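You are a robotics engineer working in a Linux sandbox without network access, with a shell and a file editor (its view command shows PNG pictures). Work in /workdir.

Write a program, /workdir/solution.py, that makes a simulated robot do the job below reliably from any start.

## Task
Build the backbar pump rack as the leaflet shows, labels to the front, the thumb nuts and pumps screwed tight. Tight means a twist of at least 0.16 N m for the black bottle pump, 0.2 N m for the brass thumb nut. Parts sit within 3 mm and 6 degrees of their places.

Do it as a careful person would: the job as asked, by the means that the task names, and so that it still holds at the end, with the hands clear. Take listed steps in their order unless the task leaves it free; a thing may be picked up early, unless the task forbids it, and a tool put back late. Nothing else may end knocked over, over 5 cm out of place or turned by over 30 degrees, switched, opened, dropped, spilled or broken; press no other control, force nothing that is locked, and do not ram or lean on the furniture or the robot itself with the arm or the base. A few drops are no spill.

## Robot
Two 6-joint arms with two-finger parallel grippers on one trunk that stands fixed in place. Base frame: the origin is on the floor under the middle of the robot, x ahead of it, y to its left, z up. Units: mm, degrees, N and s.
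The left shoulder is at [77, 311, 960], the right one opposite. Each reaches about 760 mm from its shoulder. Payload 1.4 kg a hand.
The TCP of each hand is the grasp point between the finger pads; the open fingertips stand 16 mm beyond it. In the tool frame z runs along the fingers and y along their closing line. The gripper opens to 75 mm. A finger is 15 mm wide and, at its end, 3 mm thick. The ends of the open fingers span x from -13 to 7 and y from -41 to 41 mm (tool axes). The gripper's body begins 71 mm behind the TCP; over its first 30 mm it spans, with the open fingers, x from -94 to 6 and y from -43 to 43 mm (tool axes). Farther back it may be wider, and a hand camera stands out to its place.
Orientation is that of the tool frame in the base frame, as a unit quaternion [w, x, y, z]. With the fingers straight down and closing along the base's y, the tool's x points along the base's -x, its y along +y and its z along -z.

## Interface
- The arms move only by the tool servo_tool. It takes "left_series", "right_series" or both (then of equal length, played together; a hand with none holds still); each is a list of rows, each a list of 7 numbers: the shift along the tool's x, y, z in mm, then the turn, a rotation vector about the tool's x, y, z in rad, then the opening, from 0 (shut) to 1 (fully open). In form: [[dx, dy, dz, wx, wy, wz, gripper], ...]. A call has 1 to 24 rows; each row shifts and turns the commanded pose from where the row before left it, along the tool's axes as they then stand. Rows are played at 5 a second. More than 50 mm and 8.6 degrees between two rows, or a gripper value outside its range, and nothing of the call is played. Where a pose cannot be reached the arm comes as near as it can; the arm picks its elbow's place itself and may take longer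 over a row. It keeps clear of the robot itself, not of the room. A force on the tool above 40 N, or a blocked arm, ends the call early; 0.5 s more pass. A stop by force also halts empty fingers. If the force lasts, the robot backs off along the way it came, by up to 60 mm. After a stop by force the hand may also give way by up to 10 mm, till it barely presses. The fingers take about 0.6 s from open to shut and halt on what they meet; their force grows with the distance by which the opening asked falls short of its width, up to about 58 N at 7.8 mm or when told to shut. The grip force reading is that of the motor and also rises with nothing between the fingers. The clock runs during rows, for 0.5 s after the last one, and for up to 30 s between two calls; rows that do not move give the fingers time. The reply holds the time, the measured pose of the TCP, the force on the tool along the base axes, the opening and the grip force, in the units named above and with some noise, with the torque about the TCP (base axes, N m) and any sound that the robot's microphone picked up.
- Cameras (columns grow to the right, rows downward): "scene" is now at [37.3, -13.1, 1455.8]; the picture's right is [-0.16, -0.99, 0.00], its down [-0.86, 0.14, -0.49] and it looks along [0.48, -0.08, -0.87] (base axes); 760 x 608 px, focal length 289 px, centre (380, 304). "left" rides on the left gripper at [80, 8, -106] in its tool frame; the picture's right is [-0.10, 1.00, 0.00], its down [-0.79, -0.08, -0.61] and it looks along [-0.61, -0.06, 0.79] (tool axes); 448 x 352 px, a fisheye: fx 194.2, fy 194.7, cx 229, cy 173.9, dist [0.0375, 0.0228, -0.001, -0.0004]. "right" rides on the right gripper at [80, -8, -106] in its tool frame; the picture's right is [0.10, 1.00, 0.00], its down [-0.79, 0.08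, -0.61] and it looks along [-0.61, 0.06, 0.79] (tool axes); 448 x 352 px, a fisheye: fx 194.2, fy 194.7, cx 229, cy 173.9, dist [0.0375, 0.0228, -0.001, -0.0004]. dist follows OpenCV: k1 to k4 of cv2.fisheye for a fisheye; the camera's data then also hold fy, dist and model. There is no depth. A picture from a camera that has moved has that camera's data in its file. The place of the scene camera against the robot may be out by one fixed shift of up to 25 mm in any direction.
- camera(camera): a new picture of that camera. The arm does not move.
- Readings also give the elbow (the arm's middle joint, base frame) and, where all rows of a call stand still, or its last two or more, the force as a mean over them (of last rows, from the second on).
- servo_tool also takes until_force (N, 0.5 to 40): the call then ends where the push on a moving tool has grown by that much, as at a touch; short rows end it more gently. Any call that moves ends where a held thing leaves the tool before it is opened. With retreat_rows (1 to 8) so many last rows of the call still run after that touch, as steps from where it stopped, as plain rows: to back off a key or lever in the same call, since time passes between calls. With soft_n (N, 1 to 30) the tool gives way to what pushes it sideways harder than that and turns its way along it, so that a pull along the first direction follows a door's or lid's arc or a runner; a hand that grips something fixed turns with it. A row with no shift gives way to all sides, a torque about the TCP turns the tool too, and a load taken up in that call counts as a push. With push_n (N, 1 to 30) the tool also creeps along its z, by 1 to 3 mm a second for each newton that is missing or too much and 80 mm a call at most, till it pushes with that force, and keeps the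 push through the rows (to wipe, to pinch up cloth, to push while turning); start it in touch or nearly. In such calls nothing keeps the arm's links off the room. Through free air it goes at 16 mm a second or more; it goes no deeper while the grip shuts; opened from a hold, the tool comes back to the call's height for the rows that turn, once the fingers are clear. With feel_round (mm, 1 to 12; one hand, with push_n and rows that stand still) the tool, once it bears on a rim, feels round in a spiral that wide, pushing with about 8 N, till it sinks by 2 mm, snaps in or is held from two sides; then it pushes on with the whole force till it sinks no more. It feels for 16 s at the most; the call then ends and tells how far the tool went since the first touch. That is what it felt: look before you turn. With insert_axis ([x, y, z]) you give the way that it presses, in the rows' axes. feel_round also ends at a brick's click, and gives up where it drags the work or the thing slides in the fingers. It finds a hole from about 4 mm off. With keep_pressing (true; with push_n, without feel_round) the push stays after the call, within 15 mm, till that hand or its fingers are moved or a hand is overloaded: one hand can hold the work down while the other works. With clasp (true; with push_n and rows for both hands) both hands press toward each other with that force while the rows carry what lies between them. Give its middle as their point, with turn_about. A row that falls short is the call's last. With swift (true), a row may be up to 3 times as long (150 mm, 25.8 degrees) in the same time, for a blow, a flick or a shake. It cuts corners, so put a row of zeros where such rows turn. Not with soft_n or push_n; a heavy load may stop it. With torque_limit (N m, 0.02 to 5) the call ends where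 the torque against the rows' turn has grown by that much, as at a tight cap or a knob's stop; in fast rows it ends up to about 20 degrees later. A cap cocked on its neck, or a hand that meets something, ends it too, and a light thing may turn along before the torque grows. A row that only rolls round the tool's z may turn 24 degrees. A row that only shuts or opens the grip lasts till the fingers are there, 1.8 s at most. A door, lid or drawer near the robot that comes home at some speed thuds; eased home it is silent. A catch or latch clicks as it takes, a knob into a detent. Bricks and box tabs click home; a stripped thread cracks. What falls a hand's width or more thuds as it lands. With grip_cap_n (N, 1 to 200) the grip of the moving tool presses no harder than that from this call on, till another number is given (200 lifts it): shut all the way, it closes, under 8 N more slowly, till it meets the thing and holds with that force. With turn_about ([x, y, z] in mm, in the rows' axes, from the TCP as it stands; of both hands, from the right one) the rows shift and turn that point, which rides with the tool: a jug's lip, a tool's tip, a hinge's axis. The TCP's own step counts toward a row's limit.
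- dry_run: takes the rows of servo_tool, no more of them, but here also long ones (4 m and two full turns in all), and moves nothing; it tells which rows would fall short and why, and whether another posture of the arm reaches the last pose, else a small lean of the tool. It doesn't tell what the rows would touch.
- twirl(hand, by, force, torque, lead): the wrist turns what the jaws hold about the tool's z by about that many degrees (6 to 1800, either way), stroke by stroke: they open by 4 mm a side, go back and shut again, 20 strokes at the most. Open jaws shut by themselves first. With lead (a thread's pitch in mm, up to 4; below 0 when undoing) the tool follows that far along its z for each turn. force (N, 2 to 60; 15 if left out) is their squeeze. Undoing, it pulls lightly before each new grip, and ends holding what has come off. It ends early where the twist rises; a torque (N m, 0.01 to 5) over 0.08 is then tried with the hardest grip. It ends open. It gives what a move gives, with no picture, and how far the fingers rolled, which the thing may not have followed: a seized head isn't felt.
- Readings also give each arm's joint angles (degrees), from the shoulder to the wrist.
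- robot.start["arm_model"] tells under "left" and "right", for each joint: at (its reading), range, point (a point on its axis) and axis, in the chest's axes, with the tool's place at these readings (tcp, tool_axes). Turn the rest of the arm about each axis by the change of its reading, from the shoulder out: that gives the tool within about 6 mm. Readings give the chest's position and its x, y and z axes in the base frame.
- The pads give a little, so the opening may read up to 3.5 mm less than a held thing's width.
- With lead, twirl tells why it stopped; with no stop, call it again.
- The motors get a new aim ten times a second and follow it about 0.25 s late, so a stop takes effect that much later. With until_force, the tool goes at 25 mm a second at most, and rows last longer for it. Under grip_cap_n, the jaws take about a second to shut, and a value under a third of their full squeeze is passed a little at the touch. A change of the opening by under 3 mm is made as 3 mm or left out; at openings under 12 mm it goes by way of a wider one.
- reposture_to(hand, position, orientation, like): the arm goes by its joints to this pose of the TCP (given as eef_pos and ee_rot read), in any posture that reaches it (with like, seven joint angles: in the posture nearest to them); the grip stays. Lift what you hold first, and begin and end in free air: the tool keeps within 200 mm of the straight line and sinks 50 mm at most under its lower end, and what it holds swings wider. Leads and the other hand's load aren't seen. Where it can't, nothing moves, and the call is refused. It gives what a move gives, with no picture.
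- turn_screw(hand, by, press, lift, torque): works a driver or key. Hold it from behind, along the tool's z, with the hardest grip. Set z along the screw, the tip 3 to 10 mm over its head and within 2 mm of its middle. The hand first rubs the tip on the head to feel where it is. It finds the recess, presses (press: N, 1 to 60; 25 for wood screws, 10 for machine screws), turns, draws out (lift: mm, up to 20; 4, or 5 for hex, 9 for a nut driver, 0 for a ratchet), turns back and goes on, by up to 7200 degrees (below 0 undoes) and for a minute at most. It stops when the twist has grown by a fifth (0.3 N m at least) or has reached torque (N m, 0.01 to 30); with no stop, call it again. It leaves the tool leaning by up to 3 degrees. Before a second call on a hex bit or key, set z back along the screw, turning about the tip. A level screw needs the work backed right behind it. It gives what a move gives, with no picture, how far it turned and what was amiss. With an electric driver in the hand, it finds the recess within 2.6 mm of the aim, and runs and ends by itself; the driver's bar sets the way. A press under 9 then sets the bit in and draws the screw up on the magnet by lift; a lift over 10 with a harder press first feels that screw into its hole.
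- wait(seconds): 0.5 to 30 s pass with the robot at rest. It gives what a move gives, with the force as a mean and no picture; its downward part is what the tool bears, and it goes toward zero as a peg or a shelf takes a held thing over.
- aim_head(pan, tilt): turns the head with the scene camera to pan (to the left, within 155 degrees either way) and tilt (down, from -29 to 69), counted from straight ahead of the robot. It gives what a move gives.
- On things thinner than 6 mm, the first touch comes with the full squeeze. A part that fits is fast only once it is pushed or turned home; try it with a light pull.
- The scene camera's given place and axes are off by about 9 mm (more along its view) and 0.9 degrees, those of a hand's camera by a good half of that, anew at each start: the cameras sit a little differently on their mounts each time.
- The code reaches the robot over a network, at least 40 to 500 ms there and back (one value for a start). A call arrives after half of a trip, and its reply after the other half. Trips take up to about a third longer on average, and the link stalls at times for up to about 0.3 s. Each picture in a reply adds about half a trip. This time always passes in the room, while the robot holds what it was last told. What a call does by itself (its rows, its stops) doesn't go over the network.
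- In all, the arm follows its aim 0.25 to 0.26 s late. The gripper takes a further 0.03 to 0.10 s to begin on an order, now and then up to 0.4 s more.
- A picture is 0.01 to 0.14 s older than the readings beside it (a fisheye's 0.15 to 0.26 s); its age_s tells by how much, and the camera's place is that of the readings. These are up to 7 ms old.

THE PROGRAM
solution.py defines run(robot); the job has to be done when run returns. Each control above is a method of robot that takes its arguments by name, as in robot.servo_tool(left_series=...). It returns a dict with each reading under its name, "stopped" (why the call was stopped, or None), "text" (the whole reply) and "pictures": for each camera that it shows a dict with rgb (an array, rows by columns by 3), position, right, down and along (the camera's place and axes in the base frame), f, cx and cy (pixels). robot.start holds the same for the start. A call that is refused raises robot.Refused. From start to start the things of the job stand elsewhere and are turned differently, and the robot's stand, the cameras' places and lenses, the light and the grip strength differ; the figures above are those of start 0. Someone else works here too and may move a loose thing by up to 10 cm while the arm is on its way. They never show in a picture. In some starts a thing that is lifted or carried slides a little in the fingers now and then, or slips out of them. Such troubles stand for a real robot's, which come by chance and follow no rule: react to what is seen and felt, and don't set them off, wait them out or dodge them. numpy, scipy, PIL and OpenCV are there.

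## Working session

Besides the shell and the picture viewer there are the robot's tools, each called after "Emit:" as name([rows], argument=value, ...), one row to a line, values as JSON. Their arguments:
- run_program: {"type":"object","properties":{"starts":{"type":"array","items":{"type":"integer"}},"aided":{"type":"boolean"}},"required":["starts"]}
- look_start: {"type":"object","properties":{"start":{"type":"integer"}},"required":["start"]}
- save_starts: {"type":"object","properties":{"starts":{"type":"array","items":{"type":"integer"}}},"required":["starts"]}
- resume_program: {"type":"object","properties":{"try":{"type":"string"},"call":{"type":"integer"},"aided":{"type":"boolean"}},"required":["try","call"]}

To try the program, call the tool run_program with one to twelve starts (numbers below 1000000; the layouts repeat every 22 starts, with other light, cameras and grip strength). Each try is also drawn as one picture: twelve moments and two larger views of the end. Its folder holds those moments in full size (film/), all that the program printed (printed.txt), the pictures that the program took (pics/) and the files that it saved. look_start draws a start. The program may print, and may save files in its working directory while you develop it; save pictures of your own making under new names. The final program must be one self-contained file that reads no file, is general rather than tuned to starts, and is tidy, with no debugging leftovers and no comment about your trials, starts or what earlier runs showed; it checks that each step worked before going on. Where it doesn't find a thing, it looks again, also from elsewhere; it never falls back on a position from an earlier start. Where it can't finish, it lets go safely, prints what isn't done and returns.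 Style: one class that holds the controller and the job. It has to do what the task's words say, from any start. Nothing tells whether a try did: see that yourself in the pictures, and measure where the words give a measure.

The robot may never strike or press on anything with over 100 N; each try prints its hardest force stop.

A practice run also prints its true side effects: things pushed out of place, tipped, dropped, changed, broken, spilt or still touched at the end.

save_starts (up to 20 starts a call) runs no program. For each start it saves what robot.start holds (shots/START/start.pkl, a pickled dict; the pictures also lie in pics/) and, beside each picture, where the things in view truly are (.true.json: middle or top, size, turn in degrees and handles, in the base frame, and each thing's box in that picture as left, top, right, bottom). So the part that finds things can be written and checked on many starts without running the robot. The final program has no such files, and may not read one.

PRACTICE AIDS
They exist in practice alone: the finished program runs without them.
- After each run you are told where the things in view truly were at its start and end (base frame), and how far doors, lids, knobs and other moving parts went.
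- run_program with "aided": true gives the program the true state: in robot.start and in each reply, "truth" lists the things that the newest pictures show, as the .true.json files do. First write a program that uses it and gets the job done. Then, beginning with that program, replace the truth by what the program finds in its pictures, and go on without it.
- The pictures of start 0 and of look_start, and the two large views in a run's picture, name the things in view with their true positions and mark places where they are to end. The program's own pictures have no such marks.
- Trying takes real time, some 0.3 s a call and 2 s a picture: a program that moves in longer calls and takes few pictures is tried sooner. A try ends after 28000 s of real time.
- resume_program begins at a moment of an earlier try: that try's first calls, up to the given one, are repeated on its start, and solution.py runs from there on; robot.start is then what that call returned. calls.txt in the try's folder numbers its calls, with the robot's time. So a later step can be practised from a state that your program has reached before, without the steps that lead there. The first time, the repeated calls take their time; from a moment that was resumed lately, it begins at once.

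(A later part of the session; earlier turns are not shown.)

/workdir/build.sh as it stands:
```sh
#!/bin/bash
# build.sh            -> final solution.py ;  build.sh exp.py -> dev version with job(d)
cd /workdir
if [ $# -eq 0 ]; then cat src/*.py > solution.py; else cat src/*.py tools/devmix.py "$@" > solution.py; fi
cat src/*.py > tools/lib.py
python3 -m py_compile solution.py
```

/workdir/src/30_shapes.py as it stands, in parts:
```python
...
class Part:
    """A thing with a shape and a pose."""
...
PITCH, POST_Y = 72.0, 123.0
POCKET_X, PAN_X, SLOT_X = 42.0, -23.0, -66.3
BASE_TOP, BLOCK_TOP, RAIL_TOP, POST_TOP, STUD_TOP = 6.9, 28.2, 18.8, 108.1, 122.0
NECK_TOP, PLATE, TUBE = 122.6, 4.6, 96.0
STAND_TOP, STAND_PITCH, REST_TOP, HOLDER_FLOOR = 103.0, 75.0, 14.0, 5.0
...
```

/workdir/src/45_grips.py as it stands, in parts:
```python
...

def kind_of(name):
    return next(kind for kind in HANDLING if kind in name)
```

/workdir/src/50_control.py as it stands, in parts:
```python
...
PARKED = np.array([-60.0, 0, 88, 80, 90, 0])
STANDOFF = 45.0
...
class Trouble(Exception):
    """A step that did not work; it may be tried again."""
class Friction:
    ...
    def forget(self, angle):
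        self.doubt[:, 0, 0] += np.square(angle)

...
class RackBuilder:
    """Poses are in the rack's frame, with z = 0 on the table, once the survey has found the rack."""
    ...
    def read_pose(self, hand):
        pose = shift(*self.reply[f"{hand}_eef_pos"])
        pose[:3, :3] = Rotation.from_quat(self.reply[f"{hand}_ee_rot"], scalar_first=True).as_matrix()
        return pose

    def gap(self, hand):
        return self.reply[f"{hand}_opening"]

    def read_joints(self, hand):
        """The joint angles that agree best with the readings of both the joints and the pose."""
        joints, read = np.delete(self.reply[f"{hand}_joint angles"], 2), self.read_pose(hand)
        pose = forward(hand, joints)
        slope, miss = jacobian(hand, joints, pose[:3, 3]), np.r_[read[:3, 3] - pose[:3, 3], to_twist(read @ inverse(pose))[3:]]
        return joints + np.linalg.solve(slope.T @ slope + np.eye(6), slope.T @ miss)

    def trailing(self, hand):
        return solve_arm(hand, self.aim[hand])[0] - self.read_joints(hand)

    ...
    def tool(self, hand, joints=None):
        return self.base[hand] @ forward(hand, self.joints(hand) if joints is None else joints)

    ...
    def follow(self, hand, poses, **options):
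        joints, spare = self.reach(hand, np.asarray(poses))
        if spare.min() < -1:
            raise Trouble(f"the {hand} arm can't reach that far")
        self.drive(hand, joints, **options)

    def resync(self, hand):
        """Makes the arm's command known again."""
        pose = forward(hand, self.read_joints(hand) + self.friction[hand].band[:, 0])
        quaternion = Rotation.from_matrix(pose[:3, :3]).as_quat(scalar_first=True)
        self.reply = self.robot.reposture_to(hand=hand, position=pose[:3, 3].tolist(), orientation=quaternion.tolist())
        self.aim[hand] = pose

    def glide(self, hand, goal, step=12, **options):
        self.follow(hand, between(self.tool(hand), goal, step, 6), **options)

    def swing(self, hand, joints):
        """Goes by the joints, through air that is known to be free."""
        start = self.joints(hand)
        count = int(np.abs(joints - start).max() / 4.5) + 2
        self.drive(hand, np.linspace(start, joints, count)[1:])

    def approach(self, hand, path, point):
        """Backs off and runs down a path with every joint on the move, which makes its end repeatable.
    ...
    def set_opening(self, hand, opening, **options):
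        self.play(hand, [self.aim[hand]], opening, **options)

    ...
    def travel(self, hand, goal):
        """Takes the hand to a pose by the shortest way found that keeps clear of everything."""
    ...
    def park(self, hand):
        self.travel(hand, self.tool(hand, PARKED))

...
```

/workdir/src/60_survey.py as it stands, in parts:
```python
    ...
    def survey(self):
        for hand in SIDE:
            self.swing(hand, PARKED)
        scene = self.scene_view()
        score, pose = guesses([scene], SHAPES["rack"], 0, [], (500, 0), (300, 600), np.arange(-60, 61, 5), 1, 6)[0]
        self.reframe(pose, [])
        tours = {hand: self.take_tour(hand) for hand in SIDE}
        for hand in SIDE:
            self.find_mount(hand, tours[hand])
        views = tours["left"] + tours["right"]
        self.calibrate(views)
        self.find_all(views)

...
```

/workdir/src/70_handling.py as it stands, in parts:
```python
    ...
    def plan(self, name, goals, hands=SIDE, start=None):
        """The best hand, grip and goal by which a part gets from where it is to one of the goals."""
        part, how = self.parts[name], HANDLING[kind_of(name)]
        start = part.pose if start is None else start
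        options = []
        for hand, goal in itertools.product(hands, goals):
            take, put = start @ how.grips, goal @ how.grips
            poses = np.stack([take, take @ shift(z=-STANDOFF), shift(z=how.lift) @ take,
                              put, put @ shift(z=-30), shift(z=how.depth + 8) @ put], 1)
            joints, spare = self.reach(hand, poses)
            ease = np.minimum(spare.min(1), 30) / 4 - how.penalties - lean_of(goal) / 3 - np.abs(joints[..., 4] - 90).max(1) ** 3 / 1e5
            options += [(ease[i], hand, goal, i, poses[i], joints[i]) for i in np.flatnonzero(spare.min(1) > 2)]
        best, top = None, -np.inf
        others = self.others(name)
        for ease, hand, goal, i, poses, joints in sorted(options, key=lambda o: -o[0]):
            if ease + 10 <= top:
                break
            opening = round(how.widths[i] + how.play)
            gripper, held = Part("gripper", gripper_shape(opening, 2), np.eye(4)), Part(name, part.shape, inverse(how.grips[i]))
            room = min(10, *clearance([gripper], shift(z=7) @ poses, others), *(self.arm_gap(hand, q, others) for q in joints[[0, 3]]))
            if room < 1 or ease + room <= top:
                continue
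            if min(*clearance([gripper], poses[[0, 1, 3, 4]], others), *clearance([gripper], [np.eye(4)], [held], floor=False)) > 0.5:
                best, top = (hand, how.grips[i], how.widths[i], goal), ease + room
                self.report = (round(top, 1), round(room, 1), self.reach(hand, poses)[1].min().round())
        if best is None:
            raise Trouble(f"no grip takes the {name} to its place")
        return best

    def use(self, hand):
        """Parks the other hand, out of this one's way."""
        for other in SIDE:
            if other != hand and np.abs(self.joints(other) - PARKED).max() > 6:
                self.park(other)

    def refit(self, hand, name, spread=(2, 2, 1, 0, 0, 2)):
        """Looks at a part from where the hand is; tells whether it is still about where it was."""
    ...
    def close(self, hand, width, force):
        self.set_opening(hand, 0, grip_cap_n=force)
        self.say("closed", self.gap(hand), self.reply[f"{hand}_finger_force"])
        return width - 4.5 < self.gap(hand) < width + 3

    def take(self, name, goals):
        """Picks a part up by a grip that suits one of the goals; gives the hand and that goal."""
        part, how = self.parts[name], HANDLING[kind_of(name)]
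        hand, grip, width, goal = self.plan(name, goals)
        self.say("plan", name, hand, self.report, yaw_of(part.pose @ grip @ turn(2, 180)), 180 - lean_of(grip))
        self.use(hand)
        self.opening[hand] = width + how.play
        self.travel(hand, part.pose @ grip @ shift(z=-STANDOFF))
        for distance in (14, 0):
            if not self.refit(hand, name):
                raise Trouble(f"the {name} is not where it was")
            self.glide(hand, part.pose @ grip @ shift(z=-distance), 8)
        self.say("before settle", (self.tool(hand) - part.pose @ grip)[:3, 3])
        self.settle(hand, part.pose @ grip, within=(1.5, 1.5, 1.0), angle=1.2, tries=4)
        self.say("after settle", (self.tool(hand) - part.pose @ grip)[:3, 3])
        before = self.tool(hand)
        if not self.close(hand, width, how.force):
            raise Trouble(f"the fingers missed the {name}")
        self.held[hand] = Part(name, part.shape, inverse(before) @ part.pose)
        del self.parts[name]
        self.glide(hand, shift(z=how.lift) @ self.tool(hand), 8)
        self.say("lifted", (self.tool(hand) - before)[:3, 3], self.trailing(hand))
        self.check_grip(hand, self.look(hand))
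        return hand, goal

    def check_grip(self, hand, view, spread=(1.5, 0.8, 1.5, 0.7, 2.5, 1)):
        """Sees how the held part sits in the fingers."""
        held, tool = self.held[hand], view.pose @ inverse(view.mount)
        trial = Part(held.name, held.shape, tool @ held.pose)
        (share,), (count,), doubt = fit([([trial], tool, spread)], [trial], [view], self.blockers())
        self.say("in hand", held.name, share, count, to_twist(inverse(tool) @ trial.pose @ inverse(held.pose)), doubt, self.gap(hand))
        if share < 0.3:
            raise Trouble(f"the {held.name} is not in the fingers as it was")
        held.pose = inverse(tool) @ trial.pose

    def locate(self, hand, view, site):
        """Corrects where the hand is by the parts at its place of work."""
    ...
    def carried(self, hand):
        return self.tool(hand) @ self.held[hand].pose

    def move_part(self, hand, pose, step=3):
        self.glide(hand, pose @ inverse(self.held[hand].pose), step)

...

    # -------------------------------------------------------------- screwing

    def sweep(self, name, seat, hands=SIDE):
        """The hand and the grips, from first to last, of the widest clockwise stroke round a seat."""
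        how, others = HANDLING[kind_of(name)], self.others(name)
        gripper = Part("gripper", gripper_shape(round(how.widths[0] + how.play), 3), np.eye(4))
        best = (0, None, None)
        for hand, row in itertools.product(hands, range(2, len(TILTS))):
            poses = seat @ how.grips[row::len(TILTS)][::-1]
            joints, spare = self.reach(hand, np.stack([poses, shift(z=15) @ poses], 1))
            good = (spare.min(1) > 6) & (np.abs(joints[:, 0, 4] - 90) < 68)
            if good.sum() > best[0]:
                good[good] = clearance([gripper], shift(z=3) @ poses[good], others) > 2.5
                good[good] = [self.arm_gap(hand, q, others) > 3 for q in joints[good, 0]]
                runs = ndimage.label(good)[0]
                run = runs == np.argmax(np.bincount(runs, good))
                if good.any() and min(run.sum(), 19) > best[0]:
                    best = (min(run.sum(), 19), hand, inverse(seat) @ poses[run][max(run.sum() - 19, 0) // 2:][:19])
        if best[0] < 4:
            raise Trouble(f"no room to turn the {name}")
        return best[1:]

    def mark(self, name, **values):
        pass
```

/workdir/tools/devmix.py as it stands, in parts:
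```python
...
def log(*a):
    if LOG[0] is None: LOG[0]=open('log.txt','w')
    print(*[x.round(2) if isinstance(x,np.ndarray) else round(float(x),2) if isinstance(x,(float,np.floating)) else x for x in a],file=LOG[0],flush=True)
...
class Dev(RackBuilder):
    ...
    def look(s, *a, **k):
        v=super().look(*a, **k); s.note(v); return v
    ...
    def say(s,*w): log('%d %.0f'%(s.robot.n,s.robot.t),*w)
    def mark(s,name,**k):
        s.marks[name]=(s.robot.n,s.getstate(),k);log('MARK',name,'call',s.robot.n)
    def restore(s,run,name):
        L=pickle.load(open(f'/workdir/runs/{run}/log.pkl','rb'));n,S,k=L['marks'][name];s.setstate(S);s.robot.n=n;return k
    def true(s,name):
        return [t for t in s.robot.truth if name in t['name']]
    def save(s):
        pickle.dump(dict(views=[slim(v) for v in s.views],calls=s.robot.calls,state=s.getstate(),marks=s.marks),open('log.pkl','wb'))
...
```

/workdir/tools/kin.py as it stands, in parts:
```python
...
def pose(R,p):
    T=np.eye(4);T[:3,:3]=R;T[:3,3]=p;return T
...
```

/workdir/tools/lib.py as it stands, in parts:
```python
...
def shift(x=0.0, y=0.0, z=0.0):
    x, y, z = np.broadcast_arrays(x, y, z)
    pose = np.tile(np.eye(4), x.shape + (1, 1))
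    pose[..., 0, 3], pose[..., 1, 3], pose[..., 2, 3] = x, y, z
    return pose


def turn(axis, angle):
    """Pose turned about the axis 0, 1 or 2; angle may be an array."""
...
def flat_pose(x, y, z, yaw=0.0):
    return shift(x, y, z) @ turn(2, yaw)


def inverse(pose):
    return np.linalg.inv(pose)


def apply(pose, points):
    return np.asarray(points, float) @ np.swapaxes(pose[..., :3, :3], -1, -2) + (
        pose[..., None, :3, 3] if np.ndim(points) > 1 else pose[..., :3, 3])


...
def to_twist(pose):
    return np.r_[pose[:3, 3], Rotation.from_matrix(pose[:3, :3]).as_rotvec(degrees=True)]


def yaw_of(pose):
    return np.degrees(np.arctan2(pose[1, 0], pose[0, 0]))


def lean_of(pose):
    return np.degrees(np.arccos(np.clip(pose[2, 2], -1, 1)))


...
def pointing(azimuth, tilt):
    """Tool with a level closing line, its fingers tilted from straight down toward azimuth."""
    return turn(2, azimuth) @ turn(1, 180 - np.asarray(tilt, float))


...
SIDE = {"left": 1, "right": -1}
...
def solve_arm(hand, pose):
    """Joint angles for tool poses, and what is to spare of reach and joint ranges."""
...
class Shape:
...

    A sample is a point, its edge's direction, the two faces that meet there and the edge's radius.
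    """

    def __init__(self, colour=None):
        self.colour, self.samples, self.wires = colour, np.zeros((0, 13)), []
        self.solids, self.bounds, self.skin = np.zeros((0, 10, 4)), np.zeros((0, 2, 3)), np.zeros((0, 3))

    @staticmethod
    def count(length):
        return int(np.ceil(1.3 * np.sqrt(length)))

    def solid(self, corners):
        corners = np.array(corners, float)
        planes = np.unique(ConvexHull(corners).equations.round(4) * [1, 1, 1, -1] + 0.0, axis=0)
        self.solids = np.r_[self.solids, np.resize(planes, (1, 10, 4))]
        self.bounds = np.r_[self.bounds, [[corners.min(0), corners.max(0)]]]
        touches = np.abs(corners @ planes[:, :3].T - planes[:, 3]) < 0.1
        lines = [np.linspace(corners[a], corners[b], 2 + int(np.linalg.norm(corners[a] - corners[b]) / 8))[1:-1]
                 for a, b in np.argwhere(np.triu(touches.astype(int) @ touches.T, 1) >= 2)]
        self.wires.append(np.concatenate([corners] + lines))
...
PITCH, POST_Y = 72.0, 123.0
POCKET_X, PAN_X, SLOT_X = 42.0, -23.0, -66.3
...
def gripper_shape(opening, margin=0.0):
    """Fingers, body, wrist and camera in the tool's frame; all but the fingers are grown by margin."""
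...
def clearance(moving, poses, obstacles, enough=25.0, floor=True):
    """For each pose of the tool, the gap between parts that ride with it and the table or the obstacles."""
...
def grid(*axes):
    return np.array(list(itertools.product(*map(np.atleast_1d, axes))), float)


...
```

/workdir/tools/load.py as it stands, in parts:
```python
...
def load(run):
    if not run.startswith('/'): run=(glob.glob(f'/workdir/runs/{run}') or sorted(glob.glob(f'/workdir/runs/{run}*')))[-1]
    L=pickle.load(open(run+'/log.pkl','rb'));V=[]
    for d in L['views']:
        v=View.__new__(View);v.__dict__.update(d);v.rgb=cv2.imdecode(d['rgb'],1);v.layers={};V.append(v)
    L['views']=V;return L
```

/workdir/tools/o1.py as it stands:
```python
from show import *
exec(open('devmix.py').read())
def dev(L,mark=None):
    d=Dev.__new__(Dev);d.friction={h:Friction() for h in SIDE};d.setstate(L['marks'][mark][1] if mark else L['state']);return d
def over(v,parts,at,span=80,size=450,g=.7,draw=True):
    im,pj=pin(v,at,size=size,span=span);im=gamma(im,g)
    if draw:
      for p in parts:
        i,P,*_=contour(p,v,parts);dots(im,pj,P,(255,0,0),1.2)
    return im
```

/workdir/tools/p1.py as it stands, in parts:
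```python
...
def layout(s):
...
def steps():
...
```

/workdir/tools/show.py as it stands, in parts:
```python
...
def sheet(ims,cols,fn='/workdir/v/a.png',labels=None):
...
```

```bash
cd /workdir && python3 - <<'E'
def sub(f,a,b,n=1):
    s=open(f).read();assert a in s,(f,a);open(f,'w').write(s.replace(a,b) if n==0 else s.replace(a,b,n))
def cut(f,a,b,new=''):
    s=open(f).read();i=s.index(a);j=s.index(b,i) if b else len(s);open(f,'w').write(s[:i]+new+s[j:])
f='src/45_grips.py'
cut(f,'TOE = ','def kind_of','''PAD = np.array([0, 0, 8.0])  # the middle of the fingers' pads; a tilted finger ends about 10 lower
TILTS, ROUND = np.arange(15, 86, 5.0), np.arange(-180, 180, 7.5)


class Handling:
    """The grips for a kind of part, and the heights by which it is taken and put.

    A hold is a point of the part for the middle of the pads, the azimuths of the tool, the part's width
    there and a penalty. lift takes the part clear of where it lies, depth is the way from the mouth of
    its place to its seat, slack its room in that mouth, and play how much wider than it the fingers open.
    """

    def __init__(self, holds, lift, depth, slack, force, play=16, past=0.0, tail=0.0, torque=None):
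        self.lift, self.depth, self.slack, self.force, self.play = lift, depth, slack, force, play
        self.tail, self.torque = tail, torque
        rows = np.array([(*point, azimuth, tilt, width, penalty)
                         for point, azimuths, width, penalty in holds for azimuth in azimuths for tilt in TILTS])
        x, y, z, azimuth, tilt, self.widths, penalty = rows.T
        self.grips = flat_pose(x, y, z, azimuth) @ shift(past) @ pointing(0, tilt) @ shift(*-PAD)
        self.penalties = penalty + np.abs(tilt - 42) / 15


HANDLING = {
    "bottle": Handling([((0, 0, 112), ROUND, 23, 0)], 30, BLOCK_TOP - BASE_TOP, 1.5, 45, play=22, past=4),
    "keeper": Handling([((0, y, 7.2), (-90, 90), 40, abs(y) / 25) for y in np.arange(-120, 121, 12)],
                       25, BASE_TOP + NECK_TOP - POST_TOP, 1.1, 50),
    "nut": Handling([((0, 0, 12.5), ROUND, 25.5, 0)], 25, STUD_TOP - POST_TOP - PLATE, 1.0, 20, torque=0.26),
    "pump": Handling([((0, 0, 13.2), ROUND, 32, 0)], TUBE + 12, BASE_TOP + NECK_TOP - COLLAR_SEAT, 1.5, 20,
                     past=2, tail=TUBE, torque=0.22),
    "pan": Handling([((0, side * 98.5, 14.7), (0, 180), 2.5, 3) for side in (-1, 1)]
                    + [((side * 23.2, y, 14.7), (-90, 90), 2.5, abs(y) / 40) for side in (-1, 1) for y in (-60, -30, 0, 30, 60)]
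                    + [((0, y, 14.7), (-90, 90), 49, abs(y) / 40 - 2) for y in (-70, -40, 0, 40, 70)], 25, 9, 1.7, 40, play=9),
    "grate": Handling([((0, 0, 22.5), ROUND, 12.4, 0)], 25, 13.6, 1.7, 40),
    "tag": Handling([((0, 0, 27), (0,), 50, 0), ((0, 0, 27), (-90, 90), 5, 0)], 25, RAIL_TOP - BASE_TOP, 0.8, 25, play=12),
}


''')
sub('src/30_shapes.py','NECK_TOP, PLATE, TUBE = 122.6, 4.6, 96.0','NECK_TOP, PLATE, TUBE, COLLAR_SEAT = 122.6, 4.6, 96.0, 115.0')
sub('src/30_shapes.py','POCKET_X, PAN_X, SLOT_X = 42.0,','POCKET_X, PAN_X, SLOT_X = 42.3,')
f='src/70_handling.py'
cut(f,'    def take(','    def check_grip','''    def take(self, name, hand, grip, width):
        """Picks a part up by a grip."""
        part, how = self.parts[name], HANDLING[kind_of(name)]
        self.say("plan", name, hand, self.report, yaw_of(part.pose @ grip @ turn(2, 180)), 180 - lean_of(grip))
        self.use(hand)
        self.opening[hand] = width + how.play
        self.travel(hand, part.pose @ grip @ shift(z=-STANDOFF))
        drift = np.zeros(3)
        for distance in (20, 0):
            if not self.refit(hand, name):
                raise Trouble(f"the {name} is not where it was")
            self.glide(hand, shift(*drift) @ part.pose @ grip @ shift(z=-distance), 4)
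            miss = (self.tool(hand) - part.pose @ grip @ shift(z=-distance))[:3, 3]
            drift -= 0.6 * miss
            self.say("neared", miss)
        if np.linalg.norm(miss) > 2.5:
            way = part.pose @ grip @ shift(z=-np.r_[8, 16, 16, 12, 8, 4, 0])
            self.follow(hand, shift(*drift) @ way)
            self.say("again", (self.tool(hand) - part.pose @ grip)[:3, 3])
        seat = inverse(self.tool(hand)) @ part.pose
        if not self.close(hand, width, how.force):
            raise Trouble(f"the fingers missed the {name}")
        self.held[hand] = Part(name, part.shape, shift(y=-apply(seat @ grip, PAD)[1]) @ seat)
        del self.parts[name]
        self.glide(hand, shift(z=how.lift) @ self.tool(hand), 8)
        self.check_grip(hand, self.look(hand))

''')
sub(f,'spread=(1.5, 0.8, 1.5, 0.7, 2.5, 1)','spread=(1.5, 0.3, 1.5, 0.7, 2.5, 1)')
cut(f,'    def move_part(','    # -------------------------------------------------------------- screwing','''    def move_part(self, hand, pose, step=3, **options):
        self.glide(hand, pose @ inverse(self.held[hand].pose), step, **options)

    def sight(self, hand, site):
        view = self.look(hand)
        self.check_grip(hand, view)
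        self.locate(hand, view, site)

    def enter(self, hand, goal, site):
        """Feels for the mouth of its place with the held part, touch by touch, till the part goes in."""
        held = self.held[hand]
        how, drift = HANDLING[kind_of(held.name)], np.zeros(3)
        mouth = shift(z=how.depth) @ goal

        def descend(spot):
            heights, turns = np.arange(14.0, -1, -2), np.zeros(8)
            if how.torque:
                heights, turns = np.r_[12, 9.5, 7, 4.5, 2.5, 1, 0.3, 0, 0], -4.0 * np.arange(9)
            poses = shift(*spot + drift) @ shift(z=heights) @ mouth @ turn(2, turns)
            self.approach(hand, poses @ inverse(held.pose), held.pose[:3, 3])
            return (self.carried(hand) - mouth)[:3, 3]

        for rehearsal in range(4):
            self.sight(hand, site)
            spot = (7 if rehearsal == 0 else 4) * Z
            miss = descend(spot) - spot
            self.say("rehearsed", miss)
            drift -= miss * (1 if np.linalg.norm(miss) > 3 else 0.6)
            if np.linalg.norm(miss) < 0.5 + how.slack * rehearsal:
                break
        spots = grid(*[np.arange(-4.5, 4.6, 0.3)] * 2)
        odds = (1 + np.sum(spots ** 2, 1) / 5) ** -2.0
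        self.mark(f"{held.name} rehearsed", hand=hand, goal=goal)
        for touch in range(30):
            if touch % 4 == 0:
                self.sight(hand, site)
            spot = np.r_[spots[np.argmax(ndimage.gaussian_filter(odds.reshape(31, 31), 3))], -3.5 if how.torque else -4.5]
            at = descend(spot)
            self.say("touched", spot, at, self.truly(held.name))
            if self.is_caught(hand) if how.torque else at[2] < -1.5 and self.lower(hand, goal, drift):
                return
            odds *= 1 - 0.75 * np.exp(-np.sum((spots - at[:2]) ** 2, 1) / (2 * how.slack ** 2))
            drift[:2] -= 0.35 * (at - spot)[:2]
        raise Trouble(f"the {held.name} doesn't go in")

    def is_caught(self, hand):
        """Tries by a light pull whether the held part's thread has taken."""
        before = self.tool(hand)
        self.glide(hand, shift(z=7) @ before, 3.5, free=False)
        self.say("pulled", self.tool(hand)[2, 3] - before[2, 3], self.reply[f"{hand}_ft_force"])
        return self.tool(hand)[2, 3] - before[2, 3] < 2.5

    def lower(self, hand, goal, drift):
        """Lowers the held part from the mouth of its place; tells whether it gets to its seat."""
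        for _ in range(6):
            now = self.carried(hand)
            height = max(now[2, 3] - goal[2, 3] - 7, -2.5)
            self.move_part(hand, shift(*(now - goal)[:2, 3] / 2, height) @ goal, 2, free=False)
            left = (self.carried(hand) - goal)[2, 3]
            self.say("lowered", height, to_twist(inverse(goal) @ self.carried(hand)), self.trailing(hand))
            if left < 1.2 or left > now[2, 3] - goal[2, 3] - 1.5:
                break
        return left < 2.8

    def let_go(self, hand, opening):
        held = self.held[hand]
        self.parts[held.name], self.held[hand] = Part(held.name, held.shape, self.carried(hand)), None
        self.set_opening(hand, opening)

    def withdraw(self, hand):
        self.glide(hand, shift(z=4) @ self.tool(hand) @ shift(z=-32), 8)

    def put(self, name, goals, site):
        how = HANDLING[kind_of(name)]
        hand, grip, width, goal = self.plan(name, goals)
        self.take(name, hand, grip, width)
        self.travel(hand, shift(z=how.depth + 20) @ goal @ inverse(self.held[hand].pose))
        self.enter(hand, goal, site)
        self.let_go(hand, width + how.play)
        self.withdraw(hand)
        self.parts[name].pose = flat_pose(*goals[0][:3, 3], yaw_of(goal))
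        self.refit(hand, name, (1.5, 1.5, 2, 1, 1, 1.5))

''')
cut(f,'    def mark(',None,'''    def mark(self, name, **values):
        pass

    def truly(self, name):
        pass
''')
sub('src/60_survey.py','''            self.swing(hand, PARKED)
        scene''','''            self.swing(hand, PARKED)
            self.resync(hand)
        scene''')
sub('tools/devmix.py','    def save(s):','''    def truly(s,name):
        h=next((h for h in SIDE if s.held[h]),None)
        if not (s.robot.truth and s.PEEK and h): return ''
        s.look(h);return s.tru(name)
    PEEK=False
    def tru(s,name):
        key={'nut':'thumb nut','pump':'bottle pump','keeper':'keeper'}.get(name.split()[0],name.split()[0]);kind=name.split()[-1]
        T=[t for t in s.true(key) if kind.isdigit() or kind in t['name']];h=next((h for h in SIDE if s.held[h]),None)
        at=apply(inverse(s.base[h or 'left']),(s.carried(h) if h else s.parts[name].pose)[:3,3])
        T=sorted(T,key=lambda t:np.linalg.norm(t['centre']-at))[:1]
        return [(t['centre'],t['yaw'],t['tilt']) for t in T]
    def save(s):''')
E
./build.sh; cd tools; python3 - <<'E'
from p1 import *
L=load('013_start1');d=RackBuilder.__new__(RackBuilder)
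for n,name,kw,r in L['calls'][::35]:
    if name=='camera': continue
    d.reply=r;print([ (d.read_joints(h)-solve_arm(h,d.read_pose(h))[0]) for h in SIDE])
for play in (16,32):
  HANDLING['pump'].play=play
  for s in (0,1,3,13,18):
    d,F=layout(s);out=[]
    for name,goals in steps()[:6]: d.parts[name].pose=goals[0]
    for name,y in (('nut 1',123),('nut 2',-123)):
        h,g=d.sweep(name,shift(42,y,112.7));out.append((h[0],len(g),round(yaw_of(g[0]@turn(2,180))),round(180-lean_of(g[0]))))
    for k,y in enumerate((0,72,-72)):
        name=f'pump {k+1}';h,g=d.sweep(name,shift(42,y,115));out.append((h[0],len(g),round(yaw_of(g[0]@turn(2,180))),round(180-lean_of(g[0]))));d.parts[name].pose=shift(42,y,115)
    print(play,s,out)
E
```

```text
[array([-0.05, -0.03,  0.03, -0.03, -0.09, -0.05]), array([-0.  , -0.05,  0.06, -0.06,  0.  ,  0.02])]
[array([ 0.01,  0.06, -0.15,  0.15,  0.02, -0.  ]), array([ 0.  , -0.04,  0.04, -0.04,  0.01, -0.  ])]
[array([ 0.02, -0.03,  0.03, -0.03,  0.03,  0.  ]), array([ 0.01,  0.08, -0.16,  0.16,  0.02, -0.05])]
16 0 [('l', 13, 38, 55), ('r', 18, 75, 60), ('r', 14, 75, 55), ('l', 15, 23, 60), ('r', 16, 75, 50)]
16 1 [('l', 19, 45, 25), ('r', 19, 83, 25), ('r', 19, 98, 30), ('l', 19, 38, 30), ('r', 19, 90, 25)]
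16 3 [('l', 19, 53, 35), ('r', 19, 90, 45), ('l', 17, 30, 50), ('l', 19, 45, 45), ('r', 18, 90, 50)]
16 13 [('l', 19, 53, 35), ('r', 19, 90, 45), ('l', 17, 30, 50), ('l', 19, 45, 45), ('r', 18, 90, 50)]
16 18 [('r', 19, 113, 50), ('r', 19, 83, 25), ('r', 19, 98, 25), ('r', 19, 105, 25), ('r', 19, 90, 25)]
32 0 [('l', 13, 38, 55), ('r', 18, 75, 60), ('r', 14, 75, 55), ('l', 9, -22, 60), ('r', 10, 53, 35)]
32 1 [('l', 19, 45, 25), ('r', 19, 83, 25), ('r', 19, 98, 30), ('l', 19, 38, 30), ('r', 19, 90, 25)]
32 3 [('l', 19, 53, 35), ('r', 19, 90, 45), ('l', 17, 30, 50), ('l', 17, 38, 35), ('r', 14, 75, 35)]
32 13 [('l', 19, 53, 35), ('r', 19, 90, 45), ('l', 17, 30, 50), ('l', 17, 38, 35), ('r', 14, 75, 35)]
32 18 [('r', 19, 113, 50), ('r', 19, 83, 25), ('r', 19, 98, 25), ('r', 19, 105, 25), ('r', 19, 90, 25)]
```

```bash
cd /workdir && python3 - <<'E'
def sub(f,a,b,n=1):
    s=open(f).read();assert a in s,(f,a);open(f,'w').write(s.replace(a,b) if n==0 else s.replace(a,b,n))
def cut(f,a,b,new=''):
    s=open(f).read();i=s.index(a);j=s.index(b,i) if b else len(s);open(f,'w').write(s[:i]+new+s[j:])
f='src/70_handling.py'
sub(f,'''            take, put = start @ how.grips, goal @ how.grips
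            poses = np.stack([take, take @ shift(z=-STANDOFF), shift(z=how.lift) @ take,
                              put, put @ shift(z=-30), shift(z=how.depth + 8) @ put], 1)
''','''            take, put = start @ how.grips, goal @ shift(z=how.depth if how.torque else 0) @ how.grips
            last = goal @ flat_pose(0, 0, how.depth - 3, -35) @ how.grips if how.torque else put
            poses = np.stack([take, take @ shift(z=-STANDOFF), shift(z=how.lift) @ take, last, last @ shift(z=-30),
                              shift(z=how.depth + how.tail + 12) @ goal @ how.grips, put], 1)
''')
sub(f,'''            if min(*clearance([gripper], poses[[0, 1, 3, 4]], others), *clearance([gripper], [np.eye(4)], [held], floor=False)) > 0.5:
''','''            if clearance([gripper], poses[[0, 1, 3, 4]], others).min() > 0.5 and self.can_close(held, how.widths[i]):
''')
sub(f,'''    def use(self''','''    @staticmethod
    def can_close(held, width):
        return clearance([Part("gripper", gripper_shape(round(width + 4)), np.eye(4))], [np.eye(4)], [held], floor=False)[0] > 0.5

    def use(self''')
sub(f,'''        self.travel(hand, shift(z=how.depth + 20) @ goal @ inverse(self.held[hand].pose))
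        self.enter(hand, goal, site)
        self.let_go(hand, width + how.play)
        self.withdraw(hand)
        self.parts[name].pose = flat_pose(*goals[0][:3, 3], yaw_of(goal))
''','''        self.travel(hand, shift(z=how.depth + (how.tail + 10 if how.tail else 20)) @ goal @ inverse(self.held[hand].pose))
        if how.tail:
            self.sight(hand, site)
            for height in (how.tail + 6, how.tail - 20, 20):
                self.move_part(hand, shift(z=how.depth + height) @ goal, 6)
        self.enter(hand, goal, site)
        self.let_go(hand, width + how.play)
        self.withdraw(hand)
        self.parts[name].pose = flat_pose(*goals[0][:2, 3], self.parts[name].pose[2, 3], yaw_of(self.parts[name].pose))
''')
sub(f,'gripper = Part("gripper", gripper_shape(round(how.widths[0] + how.play), 3), np.eye(4))','gripper = Part("gripper", gripper_shape(self.free_opening(name), 3), np.eye(4))')
sub(f,'''    def sweep(self''','''    def free_opening(self, name):
        """The opening at which the fingers pass all round a part."""
        return round(2 * np.linalg.norm(self.parts[name].shape.skin[:, :2], axis=1).max() + 10)

    def sweep(self''')
sub(f,'''    def mark(self''','''    def screw(self, name, seat):
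        """Turns a part that has taken its thread, stroke by stroke, till it is tight."""
        part, how = self.parts[name], HANDLING[kind_of(name)]
        hand, grips = self.sweep(name, seat)
        self.use(hand)
        self.opening[hand] = self.free_opening(name)
        for stroke in range(40):
            poses = shift(*seat[:2, 3], max(seat[2, 3], part.pose[2, 3] - 2)) @ grips
            first = next(i for i, pose in enumerate(poses)
                         if i == len(poses) - 2 or self.can_close(Part(name, part.shape, inverse(pose) @ part.pose), how.widths[0]))
            if stroke == 0:
                self.travel(hand, poses[first] @ shift(z=-32))
                self.glide(hand, poses[first], 5)
            else:
                self.follow(hand, poses[first:][::-1])
            self.refit(hand, name, (1, 1, 1, 0, 0, 4))
            before = self.tool(hand)
            self.say("stroke", stroke, len(poses) - first, (before - poses[first])[:3, 3], part.pose[2, 3] - seat[2, 3], yaw_of(part.pose), self.tru(name))
            self.mark(f"{name} stroke {stroke}", hand=hand, grips=grips, seat=seat)
            self.close(hand, how.widths[0], how.force)
            try:
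                self.follow(hand, poses[first + 1:], free=False, torque_limit=how.torque)
            except Trouble:
                self.say(self.reply["text"])
                return hand, poses
            self.say("turned", (self.tool(hand) - poses[-1])[:3, 3], self.trailing(hand), self.reply[f"{hand}_wrist_torque"], self.gap(hand))
            part.pose = part.pose @ turn(2, yaw_of(self.tool(hand) @ inverse(before)))
            self.set_opening(hand, self.free_opening(name))

    def mark(self''')
E
cat > tools/ex13.py <<'E'
def job(d):
    d.restore('013_start1','keeper');d.PEEK=True
    for h in SIDE: d.friction[h].forget(.3)
    d.park('left');d.park('right')
    for h in SIDE: d.resync(h)
    for name,seat,site in (('nut 1',shift(POCKET_X,-POST_Y,POST_TOP+PLATE),['rack']),('pump 1',shift(POCKET_X,0,COLLAR_SEAT),['rack'])):
        d.put(name,list(seat@turn(2,np.arange(0,360,30))),site);d.mark(name+' on',seat=seat)
        hand,poses=d.screw(name,seat);d.look(hand);log('tight',d.tru(name),d.trailing(hand));d.mark(name+' tight',hand=hand,poses=poses,seat=seat)
        d.set_opening(hand,d.free_opening(name));log(d.trailing(hand));d.withdraw(hand);d.resync(hand);d.look(hand);log(d.tru(name))
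E
./build.sh tools/ex13.py
```

```text
(no output)
```

Emit:
resume_program(try="013_start1", call=142, aided=true)

```text
start 1: the program crashed; ended at 300 s after 32 calls; force stops 0; side effects: none; picture: runs/022_start1/film.png
truly, at the start (base frame, mm): purple backbar bottle middle [544.0, 145.0, 801.0], turned -5.0 degrees; purple name tag middle [352.0, 23.0, 763.0], turned -97.0 degrees; orange backbar bottle middle [641.0, 284.0, 801.0], turned -100.0 degrees; orange name tag middle [343.0, -48.0, 763.0], turned -97.0 degrees; green backbar bottle middle [446.0, 326.0, 801.0], turned -152.0 degrees; green name tag middle [360.0, 95.0, 763.0], turned -97.0 degrees; white keeper plate middle [421.0, -215.0, 756.0], turned -2.0 degrees; black drip pan middle [566.0, -313.0, 748.0], turned 2.0 degrees; steel drip grate middle [507.0, -420.0, 752.0], turned -7.0 degrees; black bottle pump middle [379.0, 248.0, 816.0], turned -90.0 degrees; black bottle pump middle [454.0, 248.0, 816.0], turned -90.0 degrees; black bottle pump middle [529.0, 248.0, 816.0], turned -90.0 degrees; brass thumb nut middle [301.0, -325.0, 746.0], turned -99.0 degrees; brass thumb nut middle [356.0, -314.0, 746.0], turned -72.0 degrees; wooden plate rest middle [421.0, -215.0, 747.0], turned -92.0 degrees; small yellow t-shirt middle [438.0, 558.0, 770.0], its own corners (two of the hem, then the upper outer ends) [[422.0, 593.0, 748.0], [420.0, 566.0, 741.0], [352.0, 501.0, 741.0], [538.0, 587.0, 741.0]], the middle of its top edge [463.0, 516.0, 741.0], 21% lying open
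truly, at the end (base frame, mm): purple backbar bottle middle [517.0, 37.0, 809.0], turned -89.0 degrees; purple name tag middle [352.0, 23.0, 763.0], turned -97.0 degrees; orange backbar bottle middle [517.0, -35.0, 809.0], turned -91.0 degrees; orange name tag middle [343.0, -48.0, 763.0], turned -97.0 degrees; green backbar bottle middle [517.0, -107.0, 809.0], turned 90.0 degrees; green name tag middle [360.0, 95.0, 763.0], turned -97.0 degrees; white keeper plate middle [516.0, -34.0, 851.0], turned 90.0 degrees; black drip pan middle [566.0, -313.0, 748.0], turned 2.0 degrees; steel drip grate middle [507.0, -420.0, 752.0], turned -7.0 degrees; black bottle pump middle [379.0, 248.0, 816.0], turned -90.0 degrees; black bottle pump middle [454.0, 248.0, 816.0], turned -90.0 degrees; black bottle pump middle [529.0, 248.0, 816.0], turned -90.0 degrees; brass thumb nut middle [549.0, -159.0, 839.0], turned -92.0 degrees; brass thumb nut middle [356.0, -314.0, 746.0], turned -72.0 degrees; wooden plate rest middle [421.0, -215.0, 747.0], turned -92.0 degrees; steel pump rack middle [474.0, -35.0, 801.0], turned -90.0 degrees
Traceback (most recent call last):
  File "solution.py", line 1557, in run
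    try: job(d)
         ~~~^^^
  File "solution.py", line 1566, in job
    hand,poses=d.screw(name,seat);d.look(hand);log('tight',d.tru(name),d.trailing(hand));d.mark(name+' tight',hand=hand,poses=poses,seat=seat)
               ~~~~~~~^^^^^^^^^^^
  File "solution.py", line 1474, in screw
    self.close(hand, how.widths[0], how.force)
    ~~~~~~~~~~^^^^^^^^^^^^^^^^^^^^^^^^^^^^^^^^
  File "solution.py", line 1289, in close
    self.set_opening(hand, 0, grip_cap_n=force)
    ~~~~~~~~~~~~~~~~^^^^^^^^^^^^^^^^^^^^^^^^^^^
  File "solution.py", line 994, in set_opening
    self.play(hand, [self.aim[hand]], opening, **options)
    ~~~~~~~~~^^^^^^^^^^^^^^^^^^^^^^^^^^^^^^^^^^^^^^^^^^^^
  File "solution.py", line 938, in play
    raise Trouble(f"the {hand} arm stopped: {self.reply['stopped']}")
<run_path>.Trouble: the right arm stopped: stopped in row 1 (right hand): the held thing left the tool; the commanded pose is now the measured one
```

```bash
cd /workdir; cat runs/022_start1/log.txt | grep -v '^MARK.*stroke\|^left\|^chest\|^head\|closed\|^right' | cut -c1-200; tail -5 runs/022_start1/printed.txt
```

```text
147 250 plan nut 1 right (np.float64(15.7), np.float64(8.8), np.float64(30.0)) -52.49 40.0
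150 258 refit nut 1 0.67 37.04 [ 1.28  2.02  0.07 -0.   -0.    0.  ] [0.87 1.02 0.64]
151 260 neared [-3.01 -2.39 -2.62]
152 260 refit nut 1 0.53 29.19 [ 0.37 -0.07  0.53 -0.   -0.   -0.  ] [0.97 1.04 0.54]
153 262 neared [4.19 3.16 1.62]
154 264 again [-1.81  0.7  -1.29]
157 268 in hand nut 1 0.57 26.3 [-0.86  0.09 -0.99 -0.11 -0.67  0.02] [0.73 0.23 1.12 0.65 1.26 0.94] 25.0
159 272 in hand nut 1 0.55 25.33 [-0.01  0.04 -0.07  0.   -0.33 -0.07] [0.74 0.24 1.13 0.66 1.23 0.94] 25.0
159 272 located [0.57] [120.09] [-0.39  0.47  0.67] [0.69 0.49 0.66 0.12 0.19 0.13]
160 275 rehearsed [ 0.05  1.03 -0.89]
161 275 in hand nut 1 0.7 32.4 [ 0.28  0.02 -0.23  0.    0.21 -0.03] [0.71 0.23 1.09 0.65 1.09 0.93] 25.0
161 275 located [0.71] [78.14] [-0.07 -0.6   0.04] [0.59 0.61 0.56 0.15 0.2  0.18]
162 279 rehearsed [ 0.3   1.28 -0.34]
MARK nut 1 rehearsed call 162
163 279 in hand nut 1 0.63 29.14 [ 0.22 -0.01 -0.29 -0.    0.09  0.02] [0.73 0.24 1.11 0.66 1.09 0.93] 25.0
163 279 located [0.69] [76.64] [-0.57  0.08  1.05] [0.58 0.61 0.59 0.15 0.2  0.18]
165 283 touched [-0.  -0.  -3.5] [ 4.34 -0.63  2.78] [([525.0, -161.0, 869.0], -71.0, 1)]
166 284 pulled 1.9 [1.8, 1.0, -1.1]
169 287 refit nut 1 0.19 11.79 [-0.75 -0.44 -0.62  0.02 -0.02 -0.  ] [1.   1.1  0.68]
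MARK nut 1 on call 169
173 297 refit nut 1 0.09 5.68 [ 0.25  0.16  0.36 -0.    0.   -0.02] [0.64 0.75 0.64]
173 297 stroke 0 19 [0.87 0.28 2.19] 13.93 27.64 [([529.0, -157.0, 862.0], -77.0, 37)]
   [call 174 stopped: stopped in row 1 (right hand): the held thing left the tool; the commanded pose is now the measured one ['stopped in row 1 (right hand): the held thing left the tool; the command
cpu 2.11 robot 299.4 calls 174
    self.play(hand, [self.aim[hand]], opening, **options)
    ~~~~~~~~~^^^^^^^^^^^^^^^^^^^^^^^^^^^^^^^^^^^^^^^^^^^^
  File "solution.py", line 938, in play
    raise Trouble(f"the {hand} arm stopped: {self.reply['stopped']}")
<run_path>.Trouble: the right arm stopped: stopped in row 1 (right hand): the held thing left the tool; the commanded pose is now the measured one
```

```bash
cd /workdir/tools; rm -f ../v/a.png; python3 - <<'E'
from o1 import *
L=load('022');d=dev(L,'nut 1 rehearsed');V=L['views'];h=d.held['right']
ims=[]
for v in V[1:7]:
    T=v.pose@inverse(v.mount);print(v.call,yaw_of(T@turn(2,180)),[ (t['centre'],t['tilt']) for t in v.truth if 'thumb' in t['name']],apply(inverse(d.base['right'])@T,h.pose[:3,3]))
    nut=Part('n',h.shape,T@h.pose);ims.append(over(v,list(d.parts.values())+[nut],nut.pose[:3,3],80))
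sheet(ims,3,labels=[v.call for v in V[1:7]])
for n,name,kw,r in L['calls']:
    if name=='servo_tool' and 159<n<168: print(n,len(kw['right_series']),r['right_ft_force'],r['right_joint angles'])
E
```

```text
152 -51.2918783171024 [([301.0, -325.0, 746.0], 0), ([356.0, -314.0, 746.0], 0)] [ 288.37 -319.37  752.65]
157 -51.93991005164819 [([299.0, -326.0, 772.0], 0), ([356.0, -314.0, 746.0], 0)] [ 296.26 -326.25  762.55]
159 8.085685603207677 [([515.0, -157.0, 886.0], 1), ([356.0, -314.0, 746.0], 0)] [ 511.22 -159.68  873.09]
161 -25.196670350415374 [([520.0, -159.0, 873.0], 1), ([356.0, -314.0, 746.0], 0)] [ 515.38 -159.77  860.46]
163 -25.11553382187484 [([520.0, -159.0, 870.0], 1), ([356.0, -314.0, 746.0], 0)] [ 515.45 -159.01  859.05]
165 -25.483440074497913 [([525.0, -161.0, 869.0], 1), ([356.0, -314.0, 746.0], 0)] [ 520.38 -161.12  856.94]
160 11 [-3.2, -2.6, -1.2] [23.3, 29.9, 0.0, 93.3, 28.6, 115.9, 44.3]
162 16 [-3.9, -2.8, -1.0] [23.3, 30.0, 0.0, 93.8, 27.7, 116.0, 44.1]
164 15 [-4.7, -3.0, -0.2] [23.1, 30.2, 0.0, 94.6, 25.4, 116.4, 43.6]
166 2 [1.8, 1.0, -1.1] [23.1, 30.1, 0.0, 94.1, 26.5, 116.4, 43.9]
167 1 [0.5, 0.2, -1.4] [23.1, 30.1, 0.0, 93.9, 26.6, 116.4, 43.9]
```

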